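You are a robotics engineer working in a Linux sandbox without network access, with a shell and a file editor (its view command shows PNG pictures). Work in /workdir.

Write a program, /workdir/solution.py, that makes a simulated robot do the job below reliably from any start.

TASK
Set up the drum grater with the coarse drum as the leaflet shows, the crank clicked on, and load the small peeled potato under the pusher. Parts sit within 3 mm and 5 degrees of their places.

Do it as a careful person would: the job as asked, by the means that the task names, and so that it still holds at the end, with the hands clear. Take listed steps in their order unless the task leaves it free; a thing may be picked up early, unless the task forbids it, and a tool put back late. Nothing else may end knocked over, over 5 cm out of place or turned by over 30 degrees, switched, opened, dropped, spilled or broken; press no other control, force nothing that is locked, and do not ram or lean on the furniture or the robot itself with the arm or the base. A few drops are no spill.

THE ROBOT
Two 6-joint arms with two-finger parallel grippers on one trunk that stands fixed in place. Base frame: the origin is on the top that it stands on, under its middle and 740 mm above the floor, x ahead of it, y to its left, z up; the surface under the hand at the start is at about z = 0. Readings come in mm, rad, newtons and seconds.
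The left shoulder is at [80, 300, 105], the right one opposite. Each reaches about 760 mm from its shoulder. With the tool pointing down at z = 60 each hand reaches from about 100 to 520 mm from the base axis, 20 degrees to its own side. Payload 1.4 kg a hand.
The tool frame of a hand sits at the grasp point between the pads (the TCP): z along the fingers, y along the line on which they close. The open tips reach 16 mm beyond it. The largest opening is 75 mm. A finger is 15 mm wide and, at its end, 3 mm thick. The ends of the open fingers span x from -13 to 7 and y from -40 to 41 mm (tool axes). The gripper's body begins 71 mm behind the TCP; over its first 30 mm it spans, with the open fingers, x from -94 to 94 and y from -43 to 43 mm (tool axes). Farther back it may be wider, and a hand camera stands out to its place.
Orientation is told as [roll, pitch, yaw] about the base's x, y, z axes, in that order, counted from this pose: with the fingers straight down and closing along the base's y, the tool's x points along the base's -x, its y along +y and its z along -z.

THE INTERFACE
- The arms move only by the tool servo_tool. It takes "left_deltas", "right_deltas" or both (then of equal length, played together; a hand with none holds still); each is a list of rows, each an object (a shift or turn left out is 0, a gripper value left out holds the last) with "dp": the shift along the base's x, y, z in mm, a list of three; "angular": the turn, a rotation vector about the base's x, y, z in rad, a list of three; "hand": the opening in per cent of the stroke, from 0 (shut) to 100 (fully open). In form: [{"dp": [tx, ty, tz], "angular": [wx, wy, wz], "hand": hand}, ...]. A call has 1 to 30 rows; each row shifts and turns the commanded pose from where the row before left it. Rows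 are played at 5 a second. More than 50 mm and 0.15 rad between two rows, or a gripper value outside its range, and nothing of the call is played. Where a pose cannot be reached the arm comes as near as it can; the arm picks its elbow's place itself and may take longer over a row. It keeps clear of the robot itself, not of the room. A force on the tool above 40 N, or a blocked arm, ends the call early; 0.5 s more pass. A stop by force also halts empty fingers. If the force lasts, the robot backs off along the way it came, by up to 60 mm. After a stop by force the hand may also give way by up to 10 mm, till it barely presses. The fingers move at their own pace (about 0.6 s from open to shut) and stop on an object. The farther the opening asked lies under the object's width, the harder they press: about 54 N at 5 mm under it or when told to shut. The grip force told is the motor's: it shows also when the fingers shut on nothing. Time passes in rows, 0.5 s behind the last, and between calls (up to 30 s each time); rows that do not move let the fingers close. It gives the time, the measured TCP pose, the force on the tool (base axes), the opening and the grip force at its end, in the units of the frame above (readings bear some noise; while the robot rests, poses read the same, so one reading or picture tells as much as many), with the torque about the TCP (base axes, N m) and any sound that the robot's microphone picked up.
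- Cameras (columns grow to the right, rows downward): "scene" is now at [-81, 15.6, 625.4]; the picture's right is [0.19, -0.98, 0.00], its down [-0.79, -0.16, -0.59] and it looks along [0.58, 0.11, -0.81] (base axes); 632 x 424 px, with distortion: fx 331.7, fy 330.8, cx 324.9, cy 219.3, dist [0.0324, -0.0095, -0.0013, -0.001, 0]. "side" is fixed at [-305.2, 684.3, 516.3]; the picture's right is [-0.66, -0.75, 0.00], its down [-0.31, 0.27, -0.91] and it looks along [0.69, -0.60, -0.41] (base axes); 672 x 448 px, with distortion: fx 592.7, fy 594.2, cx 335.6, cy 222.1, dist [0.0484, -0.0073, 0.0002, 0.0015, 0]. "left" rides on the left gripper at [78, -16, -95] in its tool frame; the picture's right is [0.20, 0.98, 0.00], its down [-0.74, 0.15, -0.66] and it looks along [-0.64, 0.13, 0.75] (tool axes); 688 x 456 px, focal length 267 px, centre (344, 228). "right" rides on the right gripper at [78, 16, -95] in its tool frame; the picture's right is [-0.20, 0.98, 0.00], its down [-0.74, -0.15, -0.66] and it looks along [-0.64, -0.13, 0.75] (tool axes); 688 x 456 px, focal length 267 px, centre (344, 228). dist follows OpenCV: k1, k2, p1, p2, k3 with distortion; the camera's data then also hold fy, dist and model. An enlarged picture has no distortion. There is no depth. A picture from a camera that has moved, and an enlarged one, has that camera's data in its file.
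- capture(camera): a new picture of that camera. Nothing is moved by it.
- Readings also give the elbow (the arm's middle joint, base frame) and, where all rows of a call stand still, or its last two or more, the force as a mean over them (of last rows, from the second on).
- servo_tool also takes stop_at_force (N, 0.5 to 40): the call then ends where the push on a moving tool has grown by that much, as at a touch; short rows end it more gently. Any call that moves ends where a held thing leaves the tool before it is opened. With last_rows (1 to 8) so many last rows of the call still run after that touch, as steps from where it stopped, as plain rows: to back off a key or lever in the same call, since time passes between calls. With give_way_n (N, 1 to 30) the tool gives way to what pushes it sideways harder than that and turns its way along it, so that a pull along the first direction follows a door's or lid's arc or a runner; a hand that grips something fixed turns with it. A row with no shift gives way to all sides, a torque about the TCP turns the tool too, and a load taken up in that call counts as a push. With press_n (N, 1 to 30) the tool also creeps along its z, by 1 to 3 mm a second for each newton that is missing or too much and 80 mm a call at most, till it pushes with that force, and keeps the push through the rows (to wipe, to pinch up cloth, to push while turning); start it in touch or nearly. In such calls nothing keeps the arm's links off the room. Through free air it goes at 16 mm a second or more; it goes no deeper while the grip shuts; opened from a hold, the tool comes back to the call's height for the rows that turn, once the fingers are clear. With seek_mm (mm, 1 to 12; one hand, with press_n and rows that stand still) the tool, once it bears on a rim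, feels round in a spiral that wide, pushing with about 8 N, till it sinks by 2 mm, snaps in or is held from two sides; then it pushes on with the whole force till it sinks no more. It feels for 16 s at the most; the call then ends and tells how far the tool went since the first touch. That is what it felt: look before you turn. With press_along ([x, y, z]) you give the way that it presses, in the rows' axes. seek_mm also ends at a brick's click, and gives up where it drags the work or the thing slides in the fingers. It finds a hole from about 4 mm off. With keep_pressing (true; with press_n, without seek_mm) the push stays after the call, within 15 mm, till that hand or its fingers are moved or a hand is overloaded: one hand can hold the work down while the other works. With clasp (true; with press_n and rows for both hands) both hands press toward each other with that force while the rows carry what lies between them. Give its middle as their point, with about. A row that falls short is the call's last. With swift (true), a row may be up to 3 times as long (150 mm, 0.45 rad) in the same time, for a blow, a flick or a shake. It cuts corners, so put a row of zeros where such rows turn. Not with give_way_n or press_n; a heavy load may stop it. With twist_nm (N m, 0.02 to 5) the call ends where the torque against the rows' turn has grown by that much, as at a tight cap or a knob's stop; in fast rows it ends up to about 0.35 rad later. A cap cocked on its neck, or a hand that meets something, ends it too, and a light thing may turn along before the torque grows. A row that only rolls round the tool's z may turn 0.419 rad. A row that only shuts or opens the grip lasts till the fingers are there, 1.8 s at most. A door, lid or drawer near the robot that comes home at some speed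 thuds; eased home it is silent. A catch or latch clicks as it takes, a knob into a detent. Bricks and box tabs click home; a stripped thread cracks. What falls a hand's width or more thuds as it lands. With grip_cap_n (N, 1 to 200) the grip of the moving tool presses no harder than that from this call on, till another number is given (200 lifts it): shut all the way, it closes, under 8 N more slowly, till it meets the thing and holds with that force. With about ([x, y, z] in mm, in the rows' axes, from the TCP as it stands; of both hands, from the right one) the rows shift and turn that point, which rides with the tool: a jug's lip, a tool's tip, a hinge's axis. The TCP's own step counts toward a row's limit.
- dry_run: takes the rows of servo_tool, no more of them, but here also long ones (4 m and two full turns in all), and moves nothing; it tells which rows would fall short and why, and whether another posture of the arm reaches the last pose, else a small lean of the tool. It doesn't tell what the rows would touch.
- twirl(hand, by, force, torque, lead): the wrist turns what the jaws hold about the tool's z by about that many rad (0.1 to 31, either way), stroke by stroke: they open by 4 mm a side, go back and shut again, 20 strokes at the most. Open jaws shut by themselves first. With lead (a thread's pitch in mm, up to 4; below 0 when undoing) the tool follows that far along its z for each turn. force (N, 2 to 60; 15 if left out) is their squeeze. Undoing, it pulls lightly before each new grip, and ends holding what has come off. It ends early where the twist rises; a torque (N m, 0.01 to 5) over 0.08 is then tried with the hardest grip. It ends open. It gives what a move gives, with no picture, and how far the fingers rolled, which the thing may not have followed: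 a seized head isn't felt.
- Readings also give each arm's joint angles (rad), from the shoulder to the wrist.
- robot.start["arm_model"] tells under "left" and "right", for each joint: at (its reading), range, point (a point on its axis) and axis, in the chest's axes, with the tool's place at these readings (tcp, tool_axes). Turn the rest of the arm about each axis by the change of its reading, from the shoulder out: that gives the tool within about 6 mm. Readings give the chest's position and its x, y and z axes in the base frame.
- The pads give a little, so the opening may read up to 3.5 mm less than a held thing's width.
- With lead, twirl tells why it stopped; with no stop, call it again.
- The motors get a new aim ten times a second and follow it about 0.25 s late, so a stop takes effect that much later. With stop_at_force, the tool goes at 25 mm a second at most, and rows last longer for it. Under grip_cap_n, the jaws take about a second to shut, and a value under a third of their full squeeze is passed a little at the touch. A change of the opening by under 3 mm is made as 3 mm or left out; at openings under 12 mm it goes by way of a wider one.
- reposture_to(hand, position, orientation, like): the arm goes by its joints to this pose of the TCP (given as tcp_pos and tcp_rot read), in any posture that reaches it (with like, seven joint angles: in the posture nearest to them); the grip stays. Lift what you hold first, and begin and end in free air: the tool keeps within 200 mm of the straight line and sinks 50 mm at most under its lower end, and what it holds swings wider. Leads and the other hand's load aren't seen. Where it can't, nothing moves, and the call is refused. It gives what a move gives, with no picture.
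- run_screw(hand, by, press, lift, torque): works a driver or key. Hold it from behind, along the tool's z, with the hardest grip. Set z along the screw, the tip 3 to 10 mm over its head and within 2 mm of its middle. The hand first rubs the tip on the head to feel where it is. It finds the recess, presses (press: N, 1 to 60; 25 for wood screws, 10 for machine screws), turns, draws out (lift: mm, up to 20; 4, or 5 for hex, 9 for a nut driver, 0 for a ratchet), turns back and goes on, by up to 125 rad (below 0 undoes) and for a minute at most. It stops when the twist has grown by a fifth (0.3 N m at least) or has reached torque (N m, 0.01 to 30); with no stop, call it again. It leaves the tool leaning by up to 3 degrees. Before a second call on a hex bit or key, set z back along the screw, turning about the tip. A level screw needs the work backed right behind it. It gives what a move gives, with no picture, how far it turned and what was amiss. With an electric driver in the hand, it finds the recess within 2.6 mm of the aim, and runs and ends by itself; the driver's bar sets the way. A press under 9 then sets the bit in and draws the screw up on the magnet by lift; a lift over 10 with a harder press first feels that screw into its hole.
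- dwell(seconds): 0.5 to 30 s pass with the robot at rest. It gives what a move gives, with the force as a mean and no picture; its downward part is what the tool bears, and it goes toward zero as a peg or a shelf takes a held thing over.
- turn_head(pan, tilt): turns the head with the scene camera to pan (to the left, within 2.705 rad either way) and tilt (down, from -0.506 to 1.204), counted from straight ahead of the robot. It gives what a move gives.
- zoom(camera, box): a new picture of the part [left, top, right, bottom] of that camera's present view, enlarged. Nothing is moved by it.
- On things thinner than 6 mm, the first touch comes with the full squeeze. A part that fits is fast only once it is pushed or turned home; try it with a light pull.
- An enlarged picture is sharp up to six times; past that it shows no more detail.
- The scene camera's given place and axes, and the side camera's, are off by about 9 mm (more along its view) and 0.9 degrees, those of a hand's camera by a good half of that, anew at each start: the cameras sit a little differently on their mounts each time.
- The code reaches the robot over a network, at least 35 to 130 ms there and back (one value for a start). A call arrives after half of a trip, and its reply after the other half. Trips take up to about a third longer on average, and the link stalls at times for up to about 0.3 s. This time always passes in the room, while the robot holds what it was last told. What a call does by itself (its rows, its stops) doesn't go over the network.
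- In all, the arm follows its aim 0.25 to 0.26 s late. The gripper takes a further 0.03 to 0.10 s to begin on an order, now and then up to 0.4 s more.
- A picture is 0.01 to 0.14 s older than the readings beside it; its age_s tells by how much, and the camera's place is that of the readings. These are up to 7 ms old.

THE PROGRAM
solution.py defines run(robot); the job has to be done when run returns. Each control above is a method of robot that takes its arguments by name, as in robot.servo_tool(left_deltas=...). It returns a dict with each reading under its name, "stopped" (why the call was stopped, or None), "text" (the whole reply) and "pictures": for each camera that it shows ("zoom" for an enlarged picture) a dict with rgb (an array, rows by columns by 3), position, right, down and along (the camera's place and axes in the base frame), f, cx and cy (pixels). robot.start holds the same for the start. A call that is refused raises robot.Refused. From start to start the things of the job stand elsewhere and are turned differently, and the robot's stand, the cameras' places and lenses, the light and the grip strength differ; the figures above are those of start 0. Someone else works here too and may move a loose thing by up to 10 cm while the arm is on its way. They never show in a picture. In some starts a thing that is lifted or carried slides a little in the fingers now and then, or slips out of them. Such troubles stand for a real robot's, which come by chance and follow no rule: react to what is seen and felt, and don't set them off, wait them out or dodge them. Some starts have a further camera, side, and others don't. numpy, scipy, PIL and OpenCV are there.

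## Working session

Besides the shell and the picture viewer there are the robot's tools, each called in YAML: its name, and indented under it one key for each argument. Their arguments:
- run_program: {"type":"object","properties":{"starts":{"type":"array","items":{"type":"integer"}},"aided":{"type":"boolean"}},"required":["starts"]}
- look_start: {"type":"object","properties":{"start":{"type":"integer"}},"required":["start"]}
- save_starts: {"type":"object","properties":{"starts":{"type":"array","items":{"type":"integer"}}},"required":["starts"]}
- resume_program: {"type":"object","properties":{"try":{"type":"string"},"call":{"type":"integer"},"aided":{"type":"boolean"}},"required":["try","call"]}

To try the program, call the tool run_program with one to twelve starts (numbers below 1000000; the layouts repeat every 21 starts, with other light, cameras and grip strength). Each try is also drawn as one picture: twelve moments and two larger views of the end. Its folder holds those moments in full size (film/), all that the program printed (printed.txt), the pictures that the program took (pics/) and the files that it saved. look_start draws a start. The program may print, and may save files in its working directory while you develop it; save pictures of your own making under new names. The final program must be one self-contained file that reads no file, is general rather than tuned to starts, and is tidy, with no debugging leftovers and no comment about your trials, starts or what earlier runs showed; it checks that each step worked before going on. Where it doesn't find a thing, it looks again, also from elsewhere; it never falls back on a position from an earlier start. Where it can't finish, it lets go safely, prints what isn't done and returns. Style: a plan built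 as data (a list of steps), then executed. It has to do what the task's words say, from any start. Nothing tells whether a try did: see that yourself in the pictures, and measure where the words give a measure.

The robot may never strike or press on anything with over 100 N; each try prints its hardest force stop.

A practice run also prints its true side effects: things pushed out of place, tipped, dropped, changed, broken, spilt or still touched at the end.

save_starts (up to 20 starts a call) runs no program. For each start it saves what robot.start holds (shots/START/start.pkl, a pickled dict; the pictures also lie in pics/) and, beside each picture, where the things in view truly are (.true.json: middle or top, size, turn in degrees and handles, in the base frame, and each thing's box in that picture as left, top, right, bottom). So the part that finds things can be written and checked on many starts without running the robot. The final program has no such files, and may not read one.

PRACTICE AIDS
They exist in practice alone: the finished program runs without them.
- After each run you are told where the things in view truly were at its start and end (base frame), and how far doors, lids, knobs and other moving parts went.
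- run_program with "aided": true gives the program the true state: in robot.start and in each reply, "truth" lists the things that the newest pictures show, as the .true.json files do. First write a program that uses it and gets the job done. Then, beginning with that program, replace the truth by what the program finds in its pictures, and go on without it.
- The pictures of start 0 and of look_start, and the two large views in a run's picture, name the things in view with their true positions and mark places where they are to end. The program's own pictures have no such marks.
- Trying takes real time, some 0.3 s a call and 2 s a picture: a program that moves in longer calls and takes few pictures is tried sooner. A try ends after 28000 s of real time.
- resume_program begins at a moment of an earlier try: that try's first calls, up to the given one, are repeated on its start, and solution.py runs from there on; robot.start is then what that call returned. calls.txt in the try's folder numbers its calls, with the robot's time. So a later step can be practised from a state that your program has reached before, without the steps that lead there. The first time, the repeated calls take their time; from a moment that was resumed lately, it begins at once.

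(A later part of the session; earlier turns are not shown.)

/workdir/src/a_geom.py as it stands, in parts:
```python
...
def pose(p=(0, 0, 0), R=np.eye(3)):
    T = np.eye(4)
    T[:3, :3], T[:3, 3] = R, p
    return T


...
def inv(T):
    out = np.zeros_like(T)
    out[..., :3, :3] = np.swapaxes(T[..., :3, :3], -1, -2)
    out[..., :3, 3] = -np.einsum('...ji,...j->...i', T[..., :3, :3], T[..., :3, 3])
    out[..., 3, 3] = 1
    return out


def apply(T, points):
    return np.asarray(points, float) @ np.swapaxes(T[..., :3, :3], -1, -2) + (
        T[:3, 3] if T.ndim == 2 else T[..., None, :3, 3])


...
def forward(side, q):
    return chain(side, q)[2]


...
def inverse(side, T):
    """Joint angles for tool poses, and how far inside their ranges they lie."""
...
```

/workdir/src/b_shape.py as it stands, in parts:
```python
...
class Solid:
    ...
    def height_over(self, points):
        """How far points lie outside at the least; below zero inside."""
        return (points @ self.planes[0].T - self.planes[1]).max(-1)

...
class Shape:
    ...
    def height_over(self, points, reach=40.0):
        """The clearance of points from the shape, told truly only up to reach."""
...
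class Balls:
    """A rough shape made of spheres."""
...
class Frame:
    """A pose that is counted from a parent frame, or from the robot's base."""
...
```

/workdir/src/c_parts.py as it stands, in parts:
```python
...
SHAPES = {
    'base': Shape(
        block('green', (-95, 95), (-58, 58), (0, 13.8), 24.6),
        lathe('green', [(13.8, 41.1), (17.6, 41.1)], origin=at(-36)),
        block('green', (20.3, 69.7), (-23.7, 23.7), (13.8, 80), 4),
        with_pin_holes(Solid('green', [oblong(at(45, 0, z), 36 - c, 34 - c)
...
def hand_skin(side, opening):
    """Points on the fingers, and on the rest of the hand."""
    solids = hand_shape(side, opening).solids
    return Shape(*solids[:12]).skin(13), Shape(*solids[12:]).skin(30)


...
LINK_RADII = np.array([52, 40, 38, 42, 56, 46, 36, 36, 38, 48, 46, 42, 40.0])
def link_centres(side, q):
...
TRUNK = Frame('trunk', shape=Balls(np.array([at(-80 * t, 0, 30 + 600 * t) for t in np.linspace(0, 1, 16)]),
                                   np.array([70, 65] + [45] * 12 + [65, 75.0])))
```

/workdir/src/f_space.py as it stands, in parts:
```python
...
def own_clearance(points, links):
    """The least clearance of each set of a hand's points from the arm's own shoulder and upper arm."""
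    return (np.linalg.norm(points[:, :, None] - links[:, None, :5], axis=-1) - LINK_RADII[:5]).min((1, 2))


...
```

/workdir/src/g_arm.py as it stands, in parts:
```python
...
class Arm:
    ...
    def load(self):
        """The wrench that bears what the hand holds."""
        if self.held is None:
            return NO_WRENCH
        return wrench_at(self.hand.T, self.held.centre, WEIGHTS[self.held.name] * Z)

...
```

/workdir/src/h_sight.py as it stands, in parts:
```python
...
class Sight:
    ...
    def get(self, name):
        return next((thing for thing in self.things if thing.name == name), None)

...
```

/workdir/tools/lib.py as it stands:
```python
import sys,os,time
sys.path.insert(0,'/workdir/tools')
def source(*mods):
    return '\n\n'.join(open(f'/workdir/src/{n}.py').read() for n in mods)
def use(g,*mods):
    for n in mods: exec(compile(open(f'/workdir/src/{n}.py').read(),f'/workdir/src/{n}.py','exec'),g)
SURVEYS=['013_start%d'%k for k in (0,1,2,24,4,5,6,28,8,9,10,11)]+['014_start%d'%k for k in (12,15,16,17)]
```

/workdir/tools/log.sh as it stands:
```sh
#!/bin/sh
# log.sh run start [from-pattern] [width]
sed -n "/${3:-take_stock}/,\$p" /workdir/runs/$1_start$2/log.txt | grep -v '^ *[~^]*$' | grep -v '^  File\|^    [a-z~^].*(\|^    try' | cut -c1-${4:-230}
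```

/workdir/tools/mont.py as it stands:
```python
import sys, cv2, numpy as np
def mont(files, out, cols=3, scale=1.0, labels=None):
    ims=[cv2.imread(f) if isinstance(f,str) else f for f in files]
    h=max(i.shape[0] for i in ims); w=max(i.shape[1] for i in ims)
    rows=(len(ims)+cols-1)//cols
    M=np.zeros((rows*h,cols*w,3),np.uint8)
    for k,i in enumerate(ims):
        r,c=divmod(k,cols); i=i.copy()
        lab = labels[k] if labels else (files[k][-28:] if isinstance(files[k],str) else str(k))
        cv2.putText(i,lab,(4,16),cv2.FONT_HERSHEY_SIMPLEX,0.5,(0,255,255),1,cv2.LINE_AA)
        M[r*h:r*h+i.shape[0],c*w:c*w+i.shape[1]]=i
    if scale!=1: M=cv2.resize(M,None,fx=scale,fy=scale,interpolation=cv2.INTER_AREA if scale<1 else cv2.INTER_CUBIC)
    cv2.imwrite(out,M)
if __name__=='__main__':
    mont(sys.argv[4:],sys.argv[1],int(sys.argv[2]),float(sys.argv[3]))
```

View /workdir/runs/023_start0/film.png

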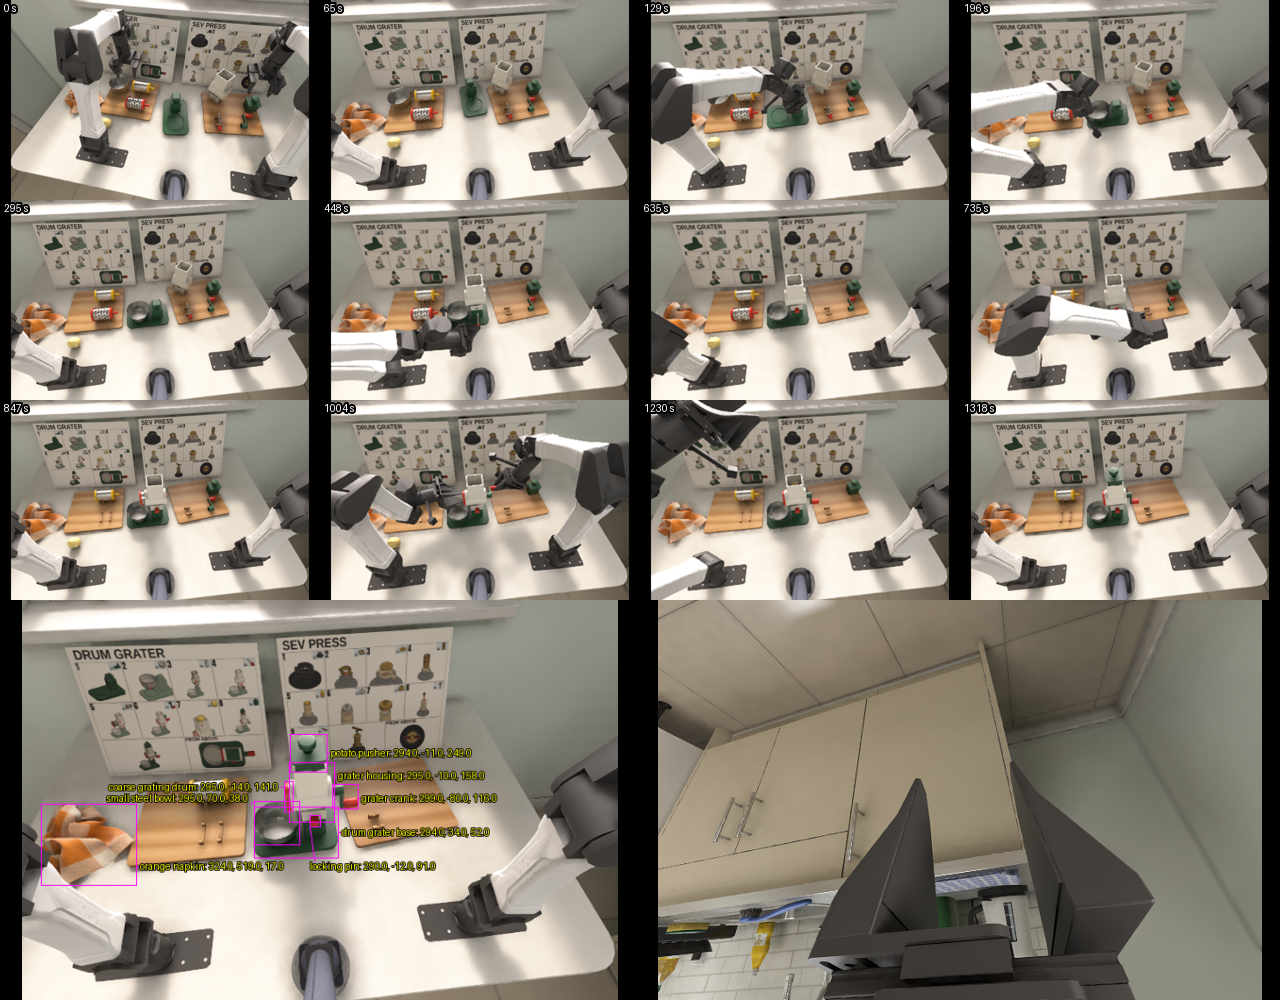

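```bash
cd /workdir; tools/log.sh 023 0 'survey 82' 260 | grep -v '^ *\. (' | grep -v 'take_stock$' | tail -n +2
```

```text
[710 846s 855r] push_home drum
  [710 846s 855r] bear_on drum
    [716 863s 864r] look 83 s:boa37,hou89,dru72,bow66,pin80 l:boa88,hou73,dru85 | dru 3.1/0.2
    [724 868s 868r] look 84 s:boa37,hou89,dru72,bow70,pin79 l:boa94,hou74,dru84 | dru 0.5/0.1
    [733 875s 873r] look 85 s:boa37,hou89,dru72,bow56,pin78 l:boa93,hou72,dru84 | dru 0.3/0.2
  [733 875s 873r] push left drum 6
    . 23.6/0/0 17.8/0/1 12.3/0/2 7.2/0/4 6.4/1/5 6.1/2/6 6.0/3/7 5.6/4/10 5.4/4/9
  [748 891s 892r] look 86 s:boa43,boa43,hou90,dru72,bow74,pin78 l:hou83,dru83,bow85,pin65 | dru 1.7/1.7 hou 1.4/1.6
  . boa69 boa68 fin63 pus62 pot75 cra55 bas54 hou90 bow63 dru72 pin79
  [762 905s 907r] survey 87 missing [] fin[407,217,42] hou<-0.4 0.6 0.3> bow<1.6 0.5 0.6> dru<0.3 0.3 0.3> pus[405,-305,41] pot[183,328,36] cra[314,-274,26] pin<1.0 3.0 4.1> bas[295,34,52]
[762 905s 907r] slide_on_crank crank
  . [2.9 3.2 4. ]
  [762 905s 913r] pick right crank grip([ 44.   0. -52.] w21 back48)
    [768 922s 924r] look 88 s:boa85,cra53 r:cra43 | cra 7.0/2.3
    [775 929s 930r] look 89 s:boa83,cra52 r:cra45 | cra 2.3/1.8
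    [780 933s 934r] look 90 s:boa81,cra50 r:cra58 | cra 3.8/1.0
    [788 939s 941r] look 91 s:boa81,cra51 r:cra58 | cra 1.2/0.2
    . opening 20.2
    [792 944s 947r] look 92 s:boa72,cra60 r:cra66 | cra 1.3/0.2
  [792 944s 947r] bear_on drum 
    [798 958s 962r] look 93 s:boa37,hou91,dru73,bow75,pin74 l:boa81,hou83,dru85,pin71 | dru 2.4/0.8
    [807 965s 970r] look 94 s:boa37,hou91,dru72,bow68,pin77 l:boa88,hou85,dru85,pin64 | dru 0.2/0.3
    [812 969s 976r] look 95 s:boa36,hou91,dru73,bow61,pin80 l:boa92,hou83,dru83 | dru 0.5/0.2
    [816 972s 979r] look 96 s:boa36,hou91,dru72,bow61,pin80 l:boa92,hou85,dru84 | dru 1.0/0.3
  [816 972s 979r] push left drum 2
    . 10.9/0/1 5.0/0/4 4.7/0/3
  [819 975s 985r] insert right left
    [823 979s 997r] look 97 s:boa40,hou89,dru70,bow65,cra52,pin81 r:boa76,bas59,cra55 | cra 1.5/3.4 hou 3.6/1.4
    [832 988s 1014r] look 98 s:boa42,hou90,dru71,cra52,pin81 r:boa84,bas55,hou74,cra54 | cra 0.8/0.5 hou 2.1/0.3
    . off 1.7 0.7 (2.4 F1) (1.7) (1.9) (0.9) (0.6)
    [838 992s 1023r] look 99 s:boa42,hou90,dru71,cra51,pin82 r:boa88,bas53,hou75,cra53 | cra 0.1/0.1 hou 0.4/0.2
    . off 0.4 0.4 25.3/0/1/5 22.2/0/1/5 19.7/0/0/4 17.4/0/0/5 13.2/0/1/5 6.7/0/3/5 6.0/1/5/6 5.7/2/4/6 5.1/3/6/7 4.7/4/6/7 4.5/5/8/9 4.1/7/10/10 <<851 heard: snap>> 3.2/9/13/12 left -2.8
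  [853 1006s 1055r] let_go right housing
  . boa66 boa69 fin63 pus64 pot76 bas53 hou88 bow61 dru62 pin80 seated crank 0.51
  [875 1038s 1091r] survey 100 missing [] fin[407,217,42] hou<-0.9 0.8 0.3> bow<1.2 0.4 0.7> dru<0.2 0.1 0.4> pus[406,-305,41] pot[182,327,37] pin<1.3 2.8 4.1> bas[295,34,52] cra<-0.3 0.5 6.9>
[875 1038s 1091r] hang_crank crank
  [880 1053s 1103r] look 101 s:boa36,hou91,bow49,cra50,pin76 r:boa70,bas64,hou70,bow58,cra49,pin53 | cra 2.6/2.3
  [887 1060s 1108r] look 102 s:boa35,hou90,bow48,cra51,pin77 r:boa71,bas63,hou68,bow57,cra52,pin57 | cra 0.5/0.2
  [896 1068s 1115r] look 103 s:boa35,hou87,bow55,cra47,pin79 r:boa69,hou60,bow46,cra58 | cra 1.6/1.0
  [903 1074s 1120r] look 104 s:boa35,hou88,bow50,cra46,pin80 r:boa65,hou58,bow51,cra56 | cra 0.7/0.6
  . opening 21.4
  [906 1077s 1126r] look 105 s:boa42,hou90,bow70,cra44,pin74 r:boa71,bow59,cra53,pin53 | cra 0.6/0.6 hou 0.4/0.3
  . angle 9.0 (2.7 F3) (2.5 F2) (1.8) (1.7) (1.8) (0.9) (1.0)
  [915 1085s 1141r] look 106 s:boa43,hou90,bow74,cra42,pin78 r:boa59,bow61,cra57,pin64 | cra 0.4/5.5 hou 0.4/0.9
  . angle 5.2 (2.2 F1) (1.8) (1.2) (1.0) (1.0) (1.0) (1.0)
  [923 1092s 1155r] look 107 s:boa46,hou89,bow77,cra40,pin80 r:boa58,bow58,cra60,pin61 | cra 0.8/4.3 hou 0.4/0.2
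  . angle 4.3 (1.3) (1.0) (0.8) (1.0) (0.9) (0.8) (0.9)
  [929 1099s 1165r] let_go right
  [934 1104s 1173r] look 108 s:boa41,hou90,bow74,cra43,pin77 r:boa71,bas55,hou70,bow48,cra45,pin58 | cra 1.9/2.9 hou 2.3/0.5
  . boa72 boa68 fin63 pus64 pot76 bas50 hou88 bow58 dru83 pin78 cra57
  [946 1117s 1187r] survey 109 missing [] fin[407,217,42] hou<-1.2 0.7 1.0> bow<1.1 0.4 0.6> dru<0.4 0.3 0.5> pus[406,-305,40] pot[182,327,38] pin<1.2 3.0 4.2> bas[295,34,52] cra<-0.1 0.2 2.7>
[946 1117s 1187r] fit potato
  . [2.1 2.1 3. ]
  [946 1117s 1187r] pick right potato grip([0. 0. 0.] w42 back49)
    [953 1139s 1203r] look 110 s:pot54 r:boa73,pot16 | pot 20.5/0.6
    [953 1139s 1203r] TROUBLE the potato lies otherwise than it seemed
  [953 1139s 1203r] TROUBLE the potato lies otherwise than it seemed
  . boa72 boa69 fin63 pus65 pot75 bas54 hou89 bow63 dru81 pin79 cra56
  [972 1166s 1224r] survey 111 missing [] fin[407,217,42] hou<-1.3 0.5 1.2> bow<1.0 0.9 0.7> dru<0.7 0.5 0.8> pus[406,-305,40] pot[190,337,20] pin<1.3 3.0 4.3> bas[296,34,52] cra<-0.0 0.1 2.7>
[972 1166s 1224r] fit potato
  . [2.8 3.1 3. ]
  [972 1166s 1224r] pick left potato grip([0. 0. 0.] w42 back49)
    [977 1175s 1231r] look 112 s:boa90,pot65 l:pot57 | pot 7.6/0.6
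    [986 1182s 1236r] look 113 s:boa88,pot63 l:pot55 | pot 0.7/0.1
    [993 1188s 1241r] look 114 s:boa91,pot66 l:pot70 | pot 0.5/0.1
    . opening 43.7
    [997 1194s 1246r] look 115 s:boa83,pot77 l:boa95,pot61 | pot 2.8/0.0
  [997 1194s 1246r] insert left
    [1002 1206s 1259r] look 116 s:boa43,boa50,hou90,dru80,bow72,cra55,pin81,pot48 l:hou91,pot58 | pot 4.2/0.0 hou 2.2/1.4
    [1011 1213s 1266r] look 117 s:boa44,hou89,bow65,cra58,pin82,pot51 l:hou87,pot69 | pot 0.4/0.0 hou 0.2/0.1
    . off 0.5 0.3 (0.8) (0.6) (0.4)
    [1016 1216s 1271r] look 118 s:boa43,hou89,bow72,cra59,pin82,pot52 l:hou88,pot71 | pot 0.2/0.0 hou 0.6/0.2
    . off 0.2 0.5 10.8/0/1 7.9/0/-0 4.8/0/0 3.3/0/0 left 0.2
  [1020 1221s 1275r] let_go left housing
  . boa72 boa69 fin62 pus65 bas53 hou89 bow63 dru81 hopper 0.15 pin78 cra51
  [1036 1240s 1294r] survey 119 missing [] fin[407,217,42] hou<-1.1 0.3 1.2> bow<0.5 0.7 0.6> dru<0.9 0.4 0.6> pus[406,-305,41] pot<0.0 0.7 20.2> pin<1.3 2.8 4.3> bas[296,34,52] cra<-0.9 0.2 1.7>
[1036 1240s 1294r] fit pusher
  . [1.7 1.7 1.6]
  [1036 1240s 1298r] pick right pusher grip([ 0.  0. 69.] w29 back48)
    [1041 1256s 1307r] look 120 s:boa61,pus66 r:boa26,pus60 | pus 8.2/1.1
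    [1047 1260s 1310r] look 121 s:boa60,pus64 r:boa38,pus57 | pus 0.9/0.5
    [1054 1266s 1315r] look 122 s:boa55,pus66 r:boa37,pus49 | pus 1.6/0.4
    . opening 28.8
    [1058 1271s 1320r] look 123 s:boa61,pus71 r:boa67,pus50 | pus 2.3/0.1
  [1058 1271s 1320r] insert right
    [1062 1278s 1327r] look 124 s:boa46,boa62,hou87,dru84,bow81,pus72,cra53,pin81 r:pus53 | pus 0.8/1.0 hou 6.6/0.4
    [1070 1284s 1334r] look 125 s:boa44,boa63,hou87,bow81,pus68,cra54,pin80 r:pus53 | pus 0.1/0.1 hou 1.6/0.5
    . off 1.3 0.2 (0.6) (0.7) (0.8) (0.8) (0.6) (0.6)
    [1078 1290s 1341r] look 126 s:boa44,boa63,hou88,bow84,pus66,cra55,pin80 r:hou66,pus53 | pus 0.4/0.4 hou 0.8/0.3
    . off 0.5 0.4 26.8/0/1 23.9/0/1 21.5/0/1 19.9/0/0 17.3/0/1 11.5/0/1 6.0/0/2 3.1/0/1 left 0.0
  [1086 1300s 1349r] let_go right housing
  [1091 1305s 1355r] look 127 s:boa44,boa59,hou85,bow79,pus60,cra50,pin81 r:hou78,pus52 | pus 4.0/3.2 hou 3.2/0.4
  . boa73 boa69 fin62 bas54 hou88 bow54 dru83 pus52 pin79 cra51
  [1104 1318s 1369r] survey 128 missing [] fin[407,217,42] hou<-0.7 0.6 1.0> bow<0.0 0.7 0.9> dru<0.4 0.4 0.4> pus<0.1 0.2 2.4> pot<0.0 0.7 20.2> pin<1.3 2.9 4.4> bas[295,34,52] cra<-0.9 0.2 2.2>
[1104 1318s 1369r] end
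```

```bash
cd /workdir; tools/log.sh 023 2 'fit pin' 230 | grep -v '^ *\. (' | grep -v 'take_stock$' | grep -v '^  \. boa'| head -70
```

```text
[218 264s 288r] fit pin
  . [2.5 3.5 3.7]
  [218 264s 291r] pick left pin grip([9. 0. 0.] w18 back48)
    [225 293s 307r] look 27 l:boa90,pin45 | pin 9.7/0.8
    [232 300s 312r] look 28 l:boa86,pin55 | pin 6.9/0.6
    . <<233 left hand out of reach, approached as far as the arm can: row 9 (row 9: the arm would meet the robot's body; short by 5.0 mm and 0.0 rad)>>
    [233 302s 313r] TROUBLE a move ended early: left hand out of reach, approached as far as the arm can: row 9 (row 9: the arm would meet the robot's body; short by 5.0 mm and 0.0 rad)
  [233 302s 313r] TROUBLE a move ended early: left hand out of reach, approached as far as the arm can: row 9 (row 9: the arm would meet the robot's body; short by 5.0 mm and 0.0 rad)
  [251 329s 336r] survey 29 missing [] bas[245,23,52] fin[307,217,41] hou<-0.6 0.8 0.2> bow<0.7 0.6 0.2> dru[201,216,43] pus[343,-387,38] pot[193,341,36] cra[206,-290,17] pin[181,-164,37]
[251 329s 336r] fit pin
  . [2.9 4.1 3.7]
  [251 329s 338r] pick left pin grip([6. 0. 0.] w18 back48)
    [256 356s 357r] look 30 l:boa88,pin65 | pin 8.5/2.5
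    [264 362s 361r] look 31 l:boa86,pin66 | pin 1.7/0.8
    . <<265 left hand out of reach, approached as far as the arm can: row 7 (row 7: the arm would meet the robot's body; short by 5.0 mm and 0.0 rad)>>
    [265 365s 362r] TROUBLE a move ended early: left hand out of reach, approached as far as the arm can: row 7 (row 7: the arm would meet the robot's body; short by 5.0 mm and 0.0 rad)
  [265 365s 362r] TROUBLE a move ended early: left hand out of reach, approached as far as the arm can: row 7 (row 7: the arm would meet the robot's body; short by 5.0 mm and 0.0 rad)
  [283 391s 383r] survey 32 missing [] bas[245,23,52] fin[307,217,41] hou<-0.5 0.7 0.2> bow<0.6 0.6 0.2> dru[201,216,43] pus[343,-387,39] pot[193,341,37] cra[206,-290,17] pin[182,-165,33]
[283 391s 383r] fit pin
  . [3.3 4.3 3.8]
  [283 391s 385r] pick left pin grip([9. 0. 0.] w18 back48)
    [290 417s 401r] look 33 l:boa89,pin65 | pin 4.8/2.3
    [296 422s 404r] look 34 l:boa86,pin65 | pin 1.5/0.9
    . <<297 left hand out of reach, approached as far as the arm can: row 6 (row 6: the arm would meet the robot's body; short by 4.0 mm and 0.0 rad)>>
    [297 424s 406r] TROUBLE a move ended early: left hand out of reach, approached as far as the arm can: row 6 (row 6: the arm would meet the robot's body; short by 4.0 mm and 0.0 rad)
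  [297 424s 406r] TROUBLE a move ended early: left hand out of reach, approached as far as the arm can: row 6 (row 6: the arm would meet the robot's body; short by 4.0 mm and 0.0 rad)
  [314 449s 427r] survey 35 missing [] bas[245,23,52] fin[307,217,41] hou<-0.4 0.7 0.2> bow<0.5 0.6 0.2> dru[201,216,43] pus[343,-387,39] pot[192,340,38] cra[207,-291,16] pin[183,-165,31]
[314 449s 427r] fit pin
  . [3.4 4.6 3.8]
  [314 449s 429r] pick left pin grip([9. 0. 0.] w18 back48)
    [320 473s 443r] look 36 l:boa89,pin65 | pin 3.0/2.2
    [328 480s 448r] look 37 l:boa87,pin65 | pin 0.9/0.8
    . <<329 left hand out of reach, approached as far as the arm can: row 7 (row 7: the arm would meet the robot's body; short by 5.0 mm and 0.0 rad)>>
    [329 482s 449r] TROUBLE a move ended early: left hand out of reach, approached as far as the arm can: row 7 (row 7: the arm would meet the robot's body; short by 5.0 mm and 0.0 rad)
  [329 482s 449r] TROUBLE a move ended early: left hand out of reach, approached as far as the arm can: row 7 (row 7: the arm would meet the robot's body; short by 5.0 mm and 0.0 rad)
  . <<335 left hand out of reach, approached as far as the arm can: row 21 (row 21: the arm can't take that pose from this posture; short by 11.0 mm and 0.035 rad)>>
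  [335 497s 459r] TROUBLE a move ended early: left hand out of reach, approached as far as the arm can: row 21 (row 21: the arm can't take that pose from this posture; short by 11.0 mm and 0.035 rad)
  [347 505s 471r] survey 38 missing [] bas[245,23,52] fin[307,217,41] hou<-0.4 0.7 0.2> bow<0.5 0.7 0.2> dru[201,216,43] pus[343,-387,39] pot[192,339,39] cra[207,-291,16] pin[183,-165,31]
[347 505s 471r] fit pin
  . [3.5 4.7 4. ]
  [347 505s 472r] pick left pin grip([9. 0. 0.] w18 back48)
    [352 531s 490r] look 39 l:boa87,pin65 | pin 2.5/2.0
    [359 537s 494r] look 40 l:boa86,pin65 | pin 0.9/1.0
    [371 548s 504r] look 41 l:boa90,pin60 | pin 0.8/0.3
    . opening 16.7
    [374 553s 510r] look 42 l:boa89,pin63 | pin 6.8/7.8
  [374 553s 510r] insert left
    [379 565s 526r] look 43 s:boa89,boa76,bas55,hou88,bow78,pin72 l:boa83,pin59 | pin 3.1/5.8 hou 2.2/0.8
    [385 570s 532r] look 44 s:boa90,boa77,bas59,hou88,bow74,pin78 l:boa81,pin59 | pin 0.3/0.2 hou 1.5/0.3
    . off 1.5 0.5 (7.4 F0) (6.8 F2) (3.4 F1) (1.0) (4.0 F2) (1.2) (0.8)
    [394 576s 540r] look 45 s:boa89,boa77,hou89,bow73,pin74 l:boa81,hou70,pin61 | pin 0.1/0.2 hou 0.7/0.1
    . off 0.9 0.9 44.6/0/1 43.9/1/0 40.8/1/1 37.7/1/2 37.6/2/4 36.7/2/4 37.0/2/4 left 36.3
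[405 588s 557r] Traceback (most recent call last):
KeyError: (<<run_path>.View object at 0x7fc956b26cb0>, <<run_path>.Frame object at 0x7fc96dd152d0>)
[405 588s 557r] end
```

```bash
cd /workdir; tools/log.sh 023 6 'take_stock' 200 | grep -v '^ *\. (' | grep -v 'take_stock$' | grep -v '^  \. boa'| grep -v '\] look' | head -100
```

```text
  [24 14s 72r] survey 1 missing [] bas[280,-124,52] fin[358,67,40] hou[415,-217,30] bow[360,198,30] dru[254,67,39] pus[387,-473,48] pot[163,200,22] cra[248,-454,20] pin[230,-328,35]
[24 14s 72r] fit bowl
  . [1.3 1.3 1.3]
  [24 14s 72r] pick left bowl grip([48.  0. 36.] w2 back62)
    . opening 5.2
  [49 73s 107r] insert left
    . off 0.8 0.7 (1.6) (0.9) (0.8)
    . off 3.6 1.5 (4.0 F2) (1.6) (1.0) (0.8) (0.8)
    . off 0.7 0.8 7.9/0/-0 3.3/0/0 2.4/1/1 left 0.4
  [76 102s 142r] let_go left base
  [94 121s 161r] survey 12 missing [] bas[281,-123,52] fin[357,68,41] hou[412,-215,34] bow<1.6 2.0 0.3> dru[254,68,40] pus[387,-473,48] pot[163,201,23] cra[249,-455,19] pin[227,-324,42]
[94 121s 161r] fit housing
  . [3.2 6.3 1.5]
  [94 121s 165r] pick right housing grip([  0.   0. 125.] w58 back66)
    . opening 57.7
  [119 160s 196r] insert right
    . off 2.4 1.3 (2.7 F1) (3.5 F4) (2.0) (1.5) (2.5 F2) (1.2) (1.3)
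    . off 1.2 1.1 (1.5) (1.1) (1.1)
    . off 0.2 1.2 35.2/0/-0 35.6/1/-0 35.1/2/4 33.9/2/2 34.7/3/5 33.7/4/4 32.3/4/5 34.5/5/6 31.5/5/7 33.9/7/8 31.0/7/8 32.4/7/7 30.9/7/7 31.6/7/8 30.6/7/8 30.9/7/9 left 25.5
    . off 0.5 0.7 (2.2 F1) (0.6) (1.0) (1.1) (1.1) (1.1) (1.1)
    . off 1.0 0.4 35.1/0/2 34.8/1/1 34.5/2/3 34.8/3/4 33.8/4/4 34.0/5/5 33.9/7/8 30.5/4/5 34.3/5/3 33.0/5/4 33.9/6/7 30.9/6/6 32.9/7/8 30.6/7/7 32.3/7/8 30.7/7/8 31.2/7/8 left 25.7
    . off 0.3 0.4 34.7/0/1 35.0/1/4 34.1/2/4 34.1/3/5 33.0/4/6 33.7/5/4 30.9/5/6 32.9/7/9 30.2/7/7 30.3/7/8 left 25.1
    . off 0.4 0.4 34.6/0/1 34.6/1/5 33.7/2/3 33.5/3/5 33.0/4/5 33.2/5/7 31.8/5/6 32.6/7/8 30.4/7/9 29.7/7/8 left 25.3
    . off 1.5 0.9 (1.7) (1.6) (0.9) (0.8) (0.7)
    . off 0.5 0.4 35.0/0/0 34.3/1/1 34.4/2/4 34.0/3/3 33.1/4/7 32.9/4/6 32.4/5/5 31.9/7/7 31.7/7/9 30.1/7/9 30.2/7/10 left 24.8
    . off 0.1 0.3 33.7/0/1 32.2/0/1 32.5/1/3 31.9/2/5 31.5/3/5 29.8/3/4 30.9/4/5 29.3/4/4 27.5/4/-1 22.8/2/1 21.2/2/-2 17.0/1/-1 15.1/1/-1 14.2/2/-1 11.5/2/1 10.7/3/3 10.0/4/4 9.7/5/6 9.0/6/6 7.3/6/8 
  [310 342s 429r] let_go right base
  [329 367s 455r] survey 35 missing [] bas[281,-123,52] fin[357,68,42] hou<2.4 2.0 1.0> dru[254,68,40] pus[387,-473,48] pot[163,201,24] cra[249,-456,17] pin[225,-323,45] bow[248,-96,28]
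[329 367s 455r] fit bowl
  . [1.6 1.6 1.4]
  [329 367s 455r] pick right bowl grip([48.  0. 36.] w2 back62)
    [335 391s 470r] TROUBLE the bowl is not where it was
  [335 391s 470r] TROUBLE the bowl is not where it was
  [351 407s 486r] survey 37 missing [] bas[281,-123,52] fin[357,68,42] hou<1.4 1.0 1.0> dru[254,68,40] pus[387,-473,48] pot[162,200,26] cra[250,-457,16] pin[224,-322,47] bow[244,-95,38]
[351 407s 486r] fit bowl
  . [1.4 1.4 1.3]
  [351 407s 486r] pick left bowl grip([48.  0. 36.] w2 back62)
    . opening 5.2
  [376 440s 513r] insert left
    . <<377 stopped in row 3 (left hand): the held thing left the tool; the commanded pose is now the measured one>>
    [377 443s 516r] TROUBLE a move ended early: stopped in row 3 (left hand): the held thing left the tool; the commanded pose is now the measured one
  [377 443s 516r] TROUBLE a move ended early: stopped in row 3 (left hand): the held thing left the tool; the commanded pose is now the measured one
  [377 443s 516r] put_back left
    [379 443s 519r] put_down left 
      [388 453s 527r] let_go left
  [403 469s 544r] survey 44 missing [] bas[281,-123,52] fin[357,68,42] hou<0.6 0.6 1.0> dru[254,68,40] pus[387,-473,48] pot[162,200,27] cra[250,-457,15] pin[224,-321,48] bow[253,-95,30]
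[403 469s 544r] fit bowl
  . [1.5 1.5 1.4]
  [403 469s 545r] pick right bowl grip([48.  0. 36.] w2 back62)
    [409 490s 559r] TROUBLE the bowl is not where it was
  [409 490s 559r] TROUBLE the bowl is not where it was
  [426 509s 577r] survey 46 missing [] bas[281,-123,52] fin[357,68,42] hou<0.4 0.4 1.1> dru[254,68,40] pus[386,-473,48] pot[161,200,28] cra[250,-458,15] pin[223,-321,49] bow[248,-94,41]
[426 509s 577r] fit bowl
  . [1.3 1.3 1.3]
  [426 509s 577r] pick left bowl grip([48.  0. 36.] w2 back62)
    . opening 4.9
  [448 539s 603r] insert left
    . off 0.9 0.3 (1.4) (2.1 F1) (0.8) (1.0) (0.8) (0.8)
    . off 0.2 0.8 7.8/0/-1 6.2/0/2 3.0/0/2 1.3/0/2 1.2/1/3 0.4/1/4 0.5/1/3 0.5/2/3 left 0.3
  [472 559s 632r] let_go left base
  [490 576s 651r] survey 56 missing [] bas[281,-123,52] fin[357,68,42] hou<0.4 0.3 1.1> dru[254,68,40] pus[386,-473,48] pot[161,199,29] cra[250,-458,14] pin[223,-320,50] bow<2.4 1.0 0.4>
[490 576s 651r] fit bowl
  . [1.3 1.3 1.3]
  [490 576s 651r] pick left bowl grip([48.  0. 36.] w2 back62)
    . opening 4.2
  [524 615s 683r] insert left
    . off 0.5 0.8 (1.5) (0.7) (0.9) (1.1) (0.9) (0.6) (0.3)
    . off 0.9 0.5 7.5/0/-1 4.7/0/-0 5.8/1/0 0.8/0/3 0.6/0/2 0.8/1/5 left 0.2
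  [547 634s 708r] let_go left base
  [565 652s 727r] survey 66 missing [] bas[281,-123,52] fin[357,68,42] hou<0.4 0.3 1.0> dru[253,68,40] pus[386,-473,48] pot[160,199,30] cra[251,-459,14] pin[223,-320,50] bow<2.2 0.8 0.3>
[565 652s 727r] fit bowl
  . [1.3 1.3 1.3]
  [565 652s 727r] pick left bowl grip([48.  0. 36.] w2 back62)
    . opening 4.5
  [597 691s 756r] insert left
    . off 0.7 0.3 (1.7) (1.3) (1.2) (0.9) (0.9) (0.9) (0.9)
    . off 0.6 0.7 7.1/0/-1 3.5/0/3 1.0/0/2 0.8/1/4 0.7/2/6 left -0.4
  [622 711s 782r] let_go left base
  [640 731s 801r] survey 76 missing [] bas[281,-123,52] fin[357,68,42] hou<0.3 0.3 1.0> dru[253,68,40] pus[386,-473,49] pot[160,199,31] cra[251,-459,14] pin[222,-320,51] bow<2.3 0.9 0.4>
[640 731s 801r] fit bowl
  . [1.3 1.3 1.3]
  [640 731s 801r] pick left bowl grip([48.  0. 36.] w2 back62)
    . opening 4.5
  [672 769s 830r] insert left
    . off 0.6 0.6 (1.3) (1.2) (0.5)
    . off 0.1 0.4 8.6/0/-0 4.1/0/1 1.2/0/1 1.4/1/4 1.1/1/4 left 1.1
  [691 784s 848r] let_go left base
  [709 804s 867r] survey 86 missing [] bas[281,-123,52] fin[357,68,43] hou<0.4 0.3 1.1> dru[253,68,40] pus[386,-473,49] pot[159,198,33] cra[251,-459,13] pin[222,-320,51] bow<2.4 1.0 0.5>
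[709 804s 867r] fit pin
  . [ 2.9  3.4 20.3]
  [709 804s 884r] pick right pin grip([60.  0.  0.] w7 back48)
    . opening 5.9
  [742 858s 925r] put_down right 
    [757 882s 949r] let_go right
  [765 901s 980r] TROUBLE no hand can bring the pin to its place
  [775 901s 995r] survey 94 missing [] bas[280,-123,52] fin[357,68,43] hou<0.5 0.3 1.2> dru[253,68,40] pus[386,-473,49] pot[159,198,34] cra[251,-459,13] pin[143,-84,7] bow<2.6 1.1 0.4>
[775 901s 995r] fit pin
  . [4.1 4.1 3. ]
  [775 901s 996r] pick left pin grip([6. 0. 0.] w18 back48)
    . opening 16.4
```

```bash
cd /workdir; tools/log.sh 023 6 'fit housing' 200 | grep '\] look' | head -12; ls runs/023_start6/v01[6-9]* runs/023_start6/v02[0-2]*; python tools/mont.py view/m.png 3 0.62 runs/023_start6/v017_*.jpg runs/023_start6/v019_*.jpg runs/023_start6/v022_*.jpg
```

```text
    [100 142s 176r] look 13 s:bas66,hou54,bow80 r:boa77,bas64,hou85,bow72 | hou 16.0/6.0
    [102 142s 178r] look 14 s:bas68,hou54,bow81 r:bas53,hou86 | hou 0.3/0.1
    [107 147s 181r] look 15 s:boa65,bas68,hou53,bow85 r:bas54,hou83 | hou 0.7/0.6
    [115 155s 189r] look 16 s:bas64,hou56,bow-3 r:bas53,hou84 | hou 1.2/0.3
    [119 160s 196r] look 17 s:hou56,bow0 r:boa46,bas59,hou91 | hou 1.0/1.2
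    [123 169s 206r] look 18 s:boa94,boa57,bas44,hou59,bow2 r:hou74 | hou 0.2/0.3 bas 4.8/1.2
    [132 177s 215r] look 19 s:boa91,boa64,bas42,hou60,bow3 r:hou72 | hou 0.1/0.2 bas 1.8/0.5
    [140 183s 223r] look 20 s:boa90,boa61,bas42,hou61,bow3 r:hou72 | hou 0.1/0.3 bas 0.5/0.2
    [144 186s 228r] look 21 s:boa91,boa61,bas44,hou58,bow3 r:hou75 | hou 0.0/0.0 bas 0.2/0.2
    [165 207s 254r] look 22 s:boa90,boa59,bas46,hou58,bow4 r:hou76 | hou 0.5/0.5 bas 1.4/0.3
    [173 213s 260r] look 23 s:boa91,boa59,bas45,hou59,bow2 r:hou77 | hou 0.1/0.1 bas 0.9/0.3
    [182 220s 269r] look 24 s:boa90,boa60,bas44,hou59,bow4 r:hou77 | hou 0.0/0.0 bas 0.3/0.2
runs/023_start6/v016_right.jpg
runs/023_start6/v016_scene.jpg
runs/023_start6/v017_right.jpg
runs/023_start6/v017_scene.jpg
runs/023_start6/v018_right.jpg
runs/023_start6/v018_scene.jpg
runs/023_start6/v019_right.jpg
runs/023_start6/v019_scene.jpg
runs/023_start6/v020_right.jpg
runs/023_start6/v020_scene.jpg
runs/023_start6/v021_right.jpg
runs/023_start6/v021_scene.jpg
runs/023_start6/v022_right.jpg
runs/023_start6/v022_scene.jpg
```

View /workdir/view/m.png

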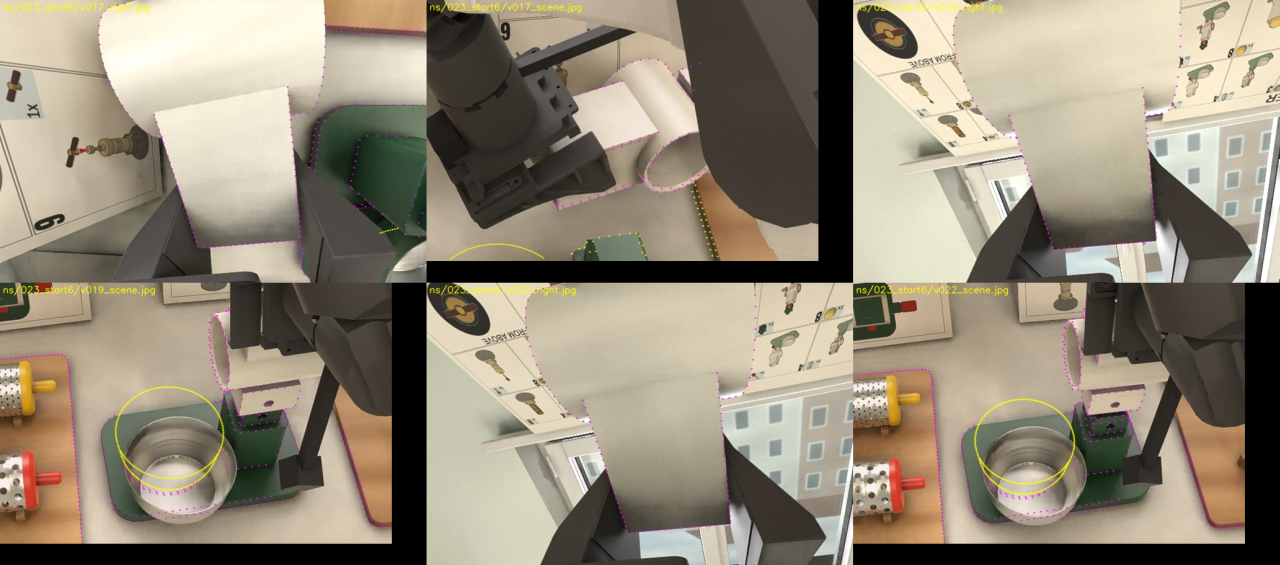

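```bash
cd /workdir/tools; cat > t13.py <<'E'
from lib import *
import pickle
use(globals(),'a_geom','b_shape','c_parts','d_view','e_fit','f_space')
run=sys.argv[1]
for n in sys.argv[2:]:
    st=pickle.load(open('/workdir/runs/%s/state%03d.pkl'%(run,int(n)),'rb'))
    th=[Frame(k,T,SHAPES[k]) for k,T,p in st['things']]+[TRUNK]
    for side,(q,op,C,off) in st['arms'].items():
        if abs(abs(q[0])-1.65)<0.1 and abs(q[1]+0.1)<0.1: continue
        L=link_centres(side,q); H=forward(side,q); P=apply(H,np.concatenate(hand_skin(side,round(op))))
        out=[]
        for t in th:
            a=t.shape.height_over(apply(inv(t.T),L),200)-LINK_RADII; b=t.shape.height_over(apply(inv(t.T),P),200)
            if min(a.min(),b.min())<45: out.append('%s link%d %.0f hand %.0f'%(t.name,a.argmin(),a.min(),b.min()))
        print(n,side,np.round(q,2),'tcp',np.round(H[:3,3]),'z',np.round(H[:3,2],2),'x',np.round(H[:3,0],2),'own %.0f'%own_clearance(P[None],L[None])[0],out)
        if os.environ.get('V'): print(np.round(L))
E
python t13.py 023_start6 15 16 17; V=1 python t13.py 023_start2 28; python t13.py 023_start2 31 34 37 40 41; python t13.py 023_start0 44
```

```text
15 right [ 0.66  0.57  1.4   1.34 -0.36 -1.14] tcp [ 400. -155.   77.] z [ 0.09 -0.37 -0.92] x [ 0.24 -0.89  0.38] own 159 ['base link10 88 hand 32', 'housing link12 112 hand 9', 'bowl link10 113 hand 29']
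16 right [ 0.62  0.6   1.57  1.13 -0.37 -1.16] tcp [ 406. -174.   27.] z [ 0.1  -0.38 -0.92] x [ 0.22 -0.89  0.39] own 180 ['leaflet link12 62 hand 44', 'base link10 58 hand 16', 'housing link12 60 hand 6', 'bowl link10 66 hand 3']
17 right [ 0.62  0.57  1.45  1.29 -0.37 -1.17] tcp [ 406. -174.   66.] z [ 0.08 -0.39 -0.92] x [ 0.23 -0.89  0.4 ] own 165 ['base link10 75 hand 37', 'housing link12 59 hand 0', 'bowl link10 102 hand 21']
28 left [-1.58  0.57  1.37  1.03  0.28  1.63] tcp [ 142. -154.   75.] z [ 0.27 -0.17 -0.95] x [ 0.96 -0.02  0.28] own 197 ['board link0 43 hand 200', 'housing link4 103 hand 44', 'pin link4 144 hand 32', 'trunk link7 16 hand 50']
[[  60.  280.  105.]
 [  59.  241.  165.]
 [  59.  208.  216.]
 [  58.  176.  267.]
 [  58.  137.  327.]
 [  58.  118.  377.]
 [  57.   54.  354.]
 [  56.    2.  335.]
 [  55.  -54.  314.]
 [  55. -113.  293.]
 [  55. -126.  220.]
 [  54. -175.  228.]
 [  54. -209.  234.]]
31 left [-1.58  0.61  1.35  1.04  0.27  1.61] tcp [ 141. -156.   67.] z [ 0.26 -0.15 -0.95] x [ 0.96 -0.01  0.27] own 196 ['board link4 144 hand 39', 'board link0 43 hand 200', 'housing link4 103 hand 43', 'pin link4 144 hand 29', 'trunk link7 15 hand 51']
34 left [-1.58  0.61  1.33  1.03  0.27  1.62] tcp [ 144. -162.   69.] z [ 0.26 -0.16 -0.95] x [ 0.96 -0.01  0.27] own 196 ['board link4 144 hand 41', 'board link0 43 hand 200', 'pin link4 144 hand 29', 'trunk link7 17 hand 57']
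37 left [-1.58  0.62  1.33  1.05  0.27  1.62] tcp [ 144. -159.   66.] z [ 0.27 -0.15 -0.95] x [ 0.96 -0.01  0.27] own 195 ['board link4 144 hand 39', 'board link0 43 hand 200', 'pin link4 144 hand 29', 'trunk link7 17 hand 54']
40 left [-1.58  0.58  1.41  0.97  0.28  1.64] tcp [ 144. -156.   63.] z [ 0.27 -0.18 -0.95] x [ 0.96 -0.02  0.28] own 201 ['board link4 144 hand 35', 'board link0 43 hand 200', 'housing link4 103 hand 41', 'pin link4 144 hand 28', 'trunk link7 16 hand 49']
41 left [-1.54  0.64  1.43  0.89  0.23  1.66] tcp [ 154. -164.   32.] z [ 0.24 -0.17 -0.96] x [ 0.97 -0.02  0.24] own 206 ['board link10 124 hand 4', 'board link0 43 hand 200', 'pin link10 121 hand 10', 'trunk link7 26 hand 56']
44 left [-1.43  0.76  1.31  0.9   0.46  1.58] tcp [ 237. -161.   32.] z [ 0.46 -0.09 -0.88] x [0.88 0.19 0.44] own 206 ['board link10 103 hand 4', 'pin link10 113 hand 10']
```

```bash
cd /workdir; ls runs/023_start2/film | tr '\n' ' '; python tools/mont.py view/m.png 2 1 $(ls runs/023_start2/film/* | sed -n '6,7p')
```

```text
00_0s.png 01_40s.png 02_79s.png 03_101s.png 04_124s.png 05_155s.png 06_213s.png 07_265s.png 08_329s.png 09_391s.png 10_506s.png 11_588s.png 
```

View /workdir/view/m.png

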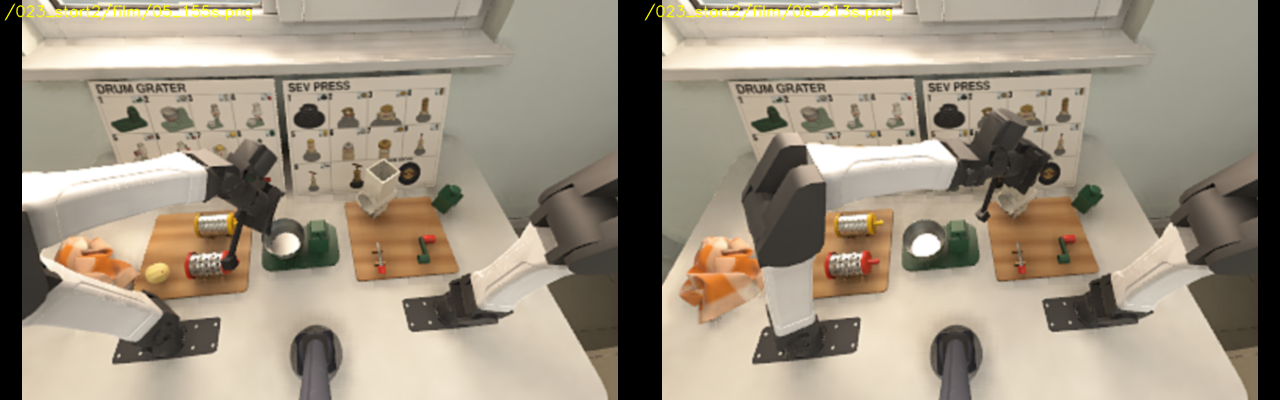

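```bash
cd /workdir/tools; cat > t14.py <<'E'
from lib import *
import pickle
use(globals(),'a_geom','b_shape','c_parts','d_view','e_fit','f_space')
for n,d in ((28,36),(31,36),(34,36),(37,36),(40,36),(41,0)):
    st=pickle.load(open('/workdir/runs/023_start2/state%03d.pkl'%n,'rb'))
    q,op,C,off=st['arms']['left']; qr,_,_,offr=st['arms']['right']
    other=Balls(link_centres('right',qr-offr),LINK_RADII)
    for dd in (0,d*0.5,d):
        H=forward('left',q)@pose(dd*Z); qq=inverse('left',H)[0]-off; H=forward('left',qq)
        L=link_centres('left',qq); P=apply(H,np.concatenate(hand_skin('left',round(op))))
        print(n,dd,'other link %.0f hand %.0f'%((other.height_over(L,200)-LINK_RADII).min(),other.height_over(P,200).min()),'trunk link %.0f hand %.0f'%((TRUNK.shape.height_over(L,200)-LINK_RADII).min(),TRUNK.shape.height_over(P,200).min()),np.round(L[7]),np.round(P[TRUNK.shape.height_over(P,200).argmin()]))
E
python t14.py; sed -n '233p;265p' ../runs/023_start2/calls.txt | cut -c1-300
```

```text
28 0 other link 24 hand 79 trunk link 17 hand 54 [ 56.   3. 337.] [  43. -104.  101.]
28 18.0 other link 21 hand 76 trunk link 18 hand 56 [ 60.  -2. 326.] [  48. -107.   83.]
28 36 other link 23 hand 73 trunk link 20 hand 58 [ 63.  -8. 315.] [  53. -110.   66.]
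31 0 other link 19 hand 75 trunk link 15 hand 54 [ 56.  -4. 332.] [  39. -108.   95.]
31 18.0 other link 18 hand 73 trunk link 16 hand 56 [ 59.  -9. 321.] [  44. -111.   78.]
31 36 other link 17 hand 70 trunk link 20 hand 57 [ 62. -14. 310.] [  49. -113.   61.]
34 0 other link 16 hand 71 trunk link 17 hand 60 [ 58.  -4. 333.] [  42. -112.   98.]
34 18.0 other link 15 hand 69 trunk link 19 hand 62 [ 61. -10. 322.] [  47. -115.   81.]
34 36 other link 16 hand 66 trunk link 22 hand 64 [ 65. -15. 311.] [  52. -119.   63.]
37 0 other link 16 hand 74 trunk link 17 hand 57 [ 58.  -5. 332.] [  42. -110.   96.]
37 18.0 other link 16 hand 71 trunk link 19 hand 59 [ 61. -10. 321.] [  47. -112.   79.]
37 36 other link 15 hand 69 trunk link 22 hand 61 [ 65. -16. 310.] [  52. -115.   62.]
40 0 other link 25 hand 78 trunk link 16 hand 53 [ 57.   3. 332.] [  43. -105.   91.]
40 18.0 other link 24 hand 75 trunk link 18 hand 56 [ 61.  -2. 321.] [  48. -108.   74.]
40 36 other link 22 hand 73 trunk link 21 hand 57 [ 64.  -8. 310.] [  53. -112.   57.]
41 0 other link 22 hand 71 trunk link 24 hand 60 [ 68. -10. 313.] [  54. -113.   64.]
41 0.0 other link 22 hand 71 trunk link 24 hand 60 [ 68. -10. 313.] [  54. -113.   64.]
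41 0 other link 22 hand 71 trunk link 24 hand 60 [ 68. -10. 313.] [  54. -113.   64.]
233 302.5 s servo_tool
265 364.9 s servo_tool
```

```bash
cd /workdir; python tools/mont.py view/m.png 2 0.95 runs/023_start0/v089_right.jpg runs/023_start0/v089_scene.jpg runs/023_start0/v099_scene.jpg runs/023_start0/v102_right.jpg
```

```text
(no output)
```

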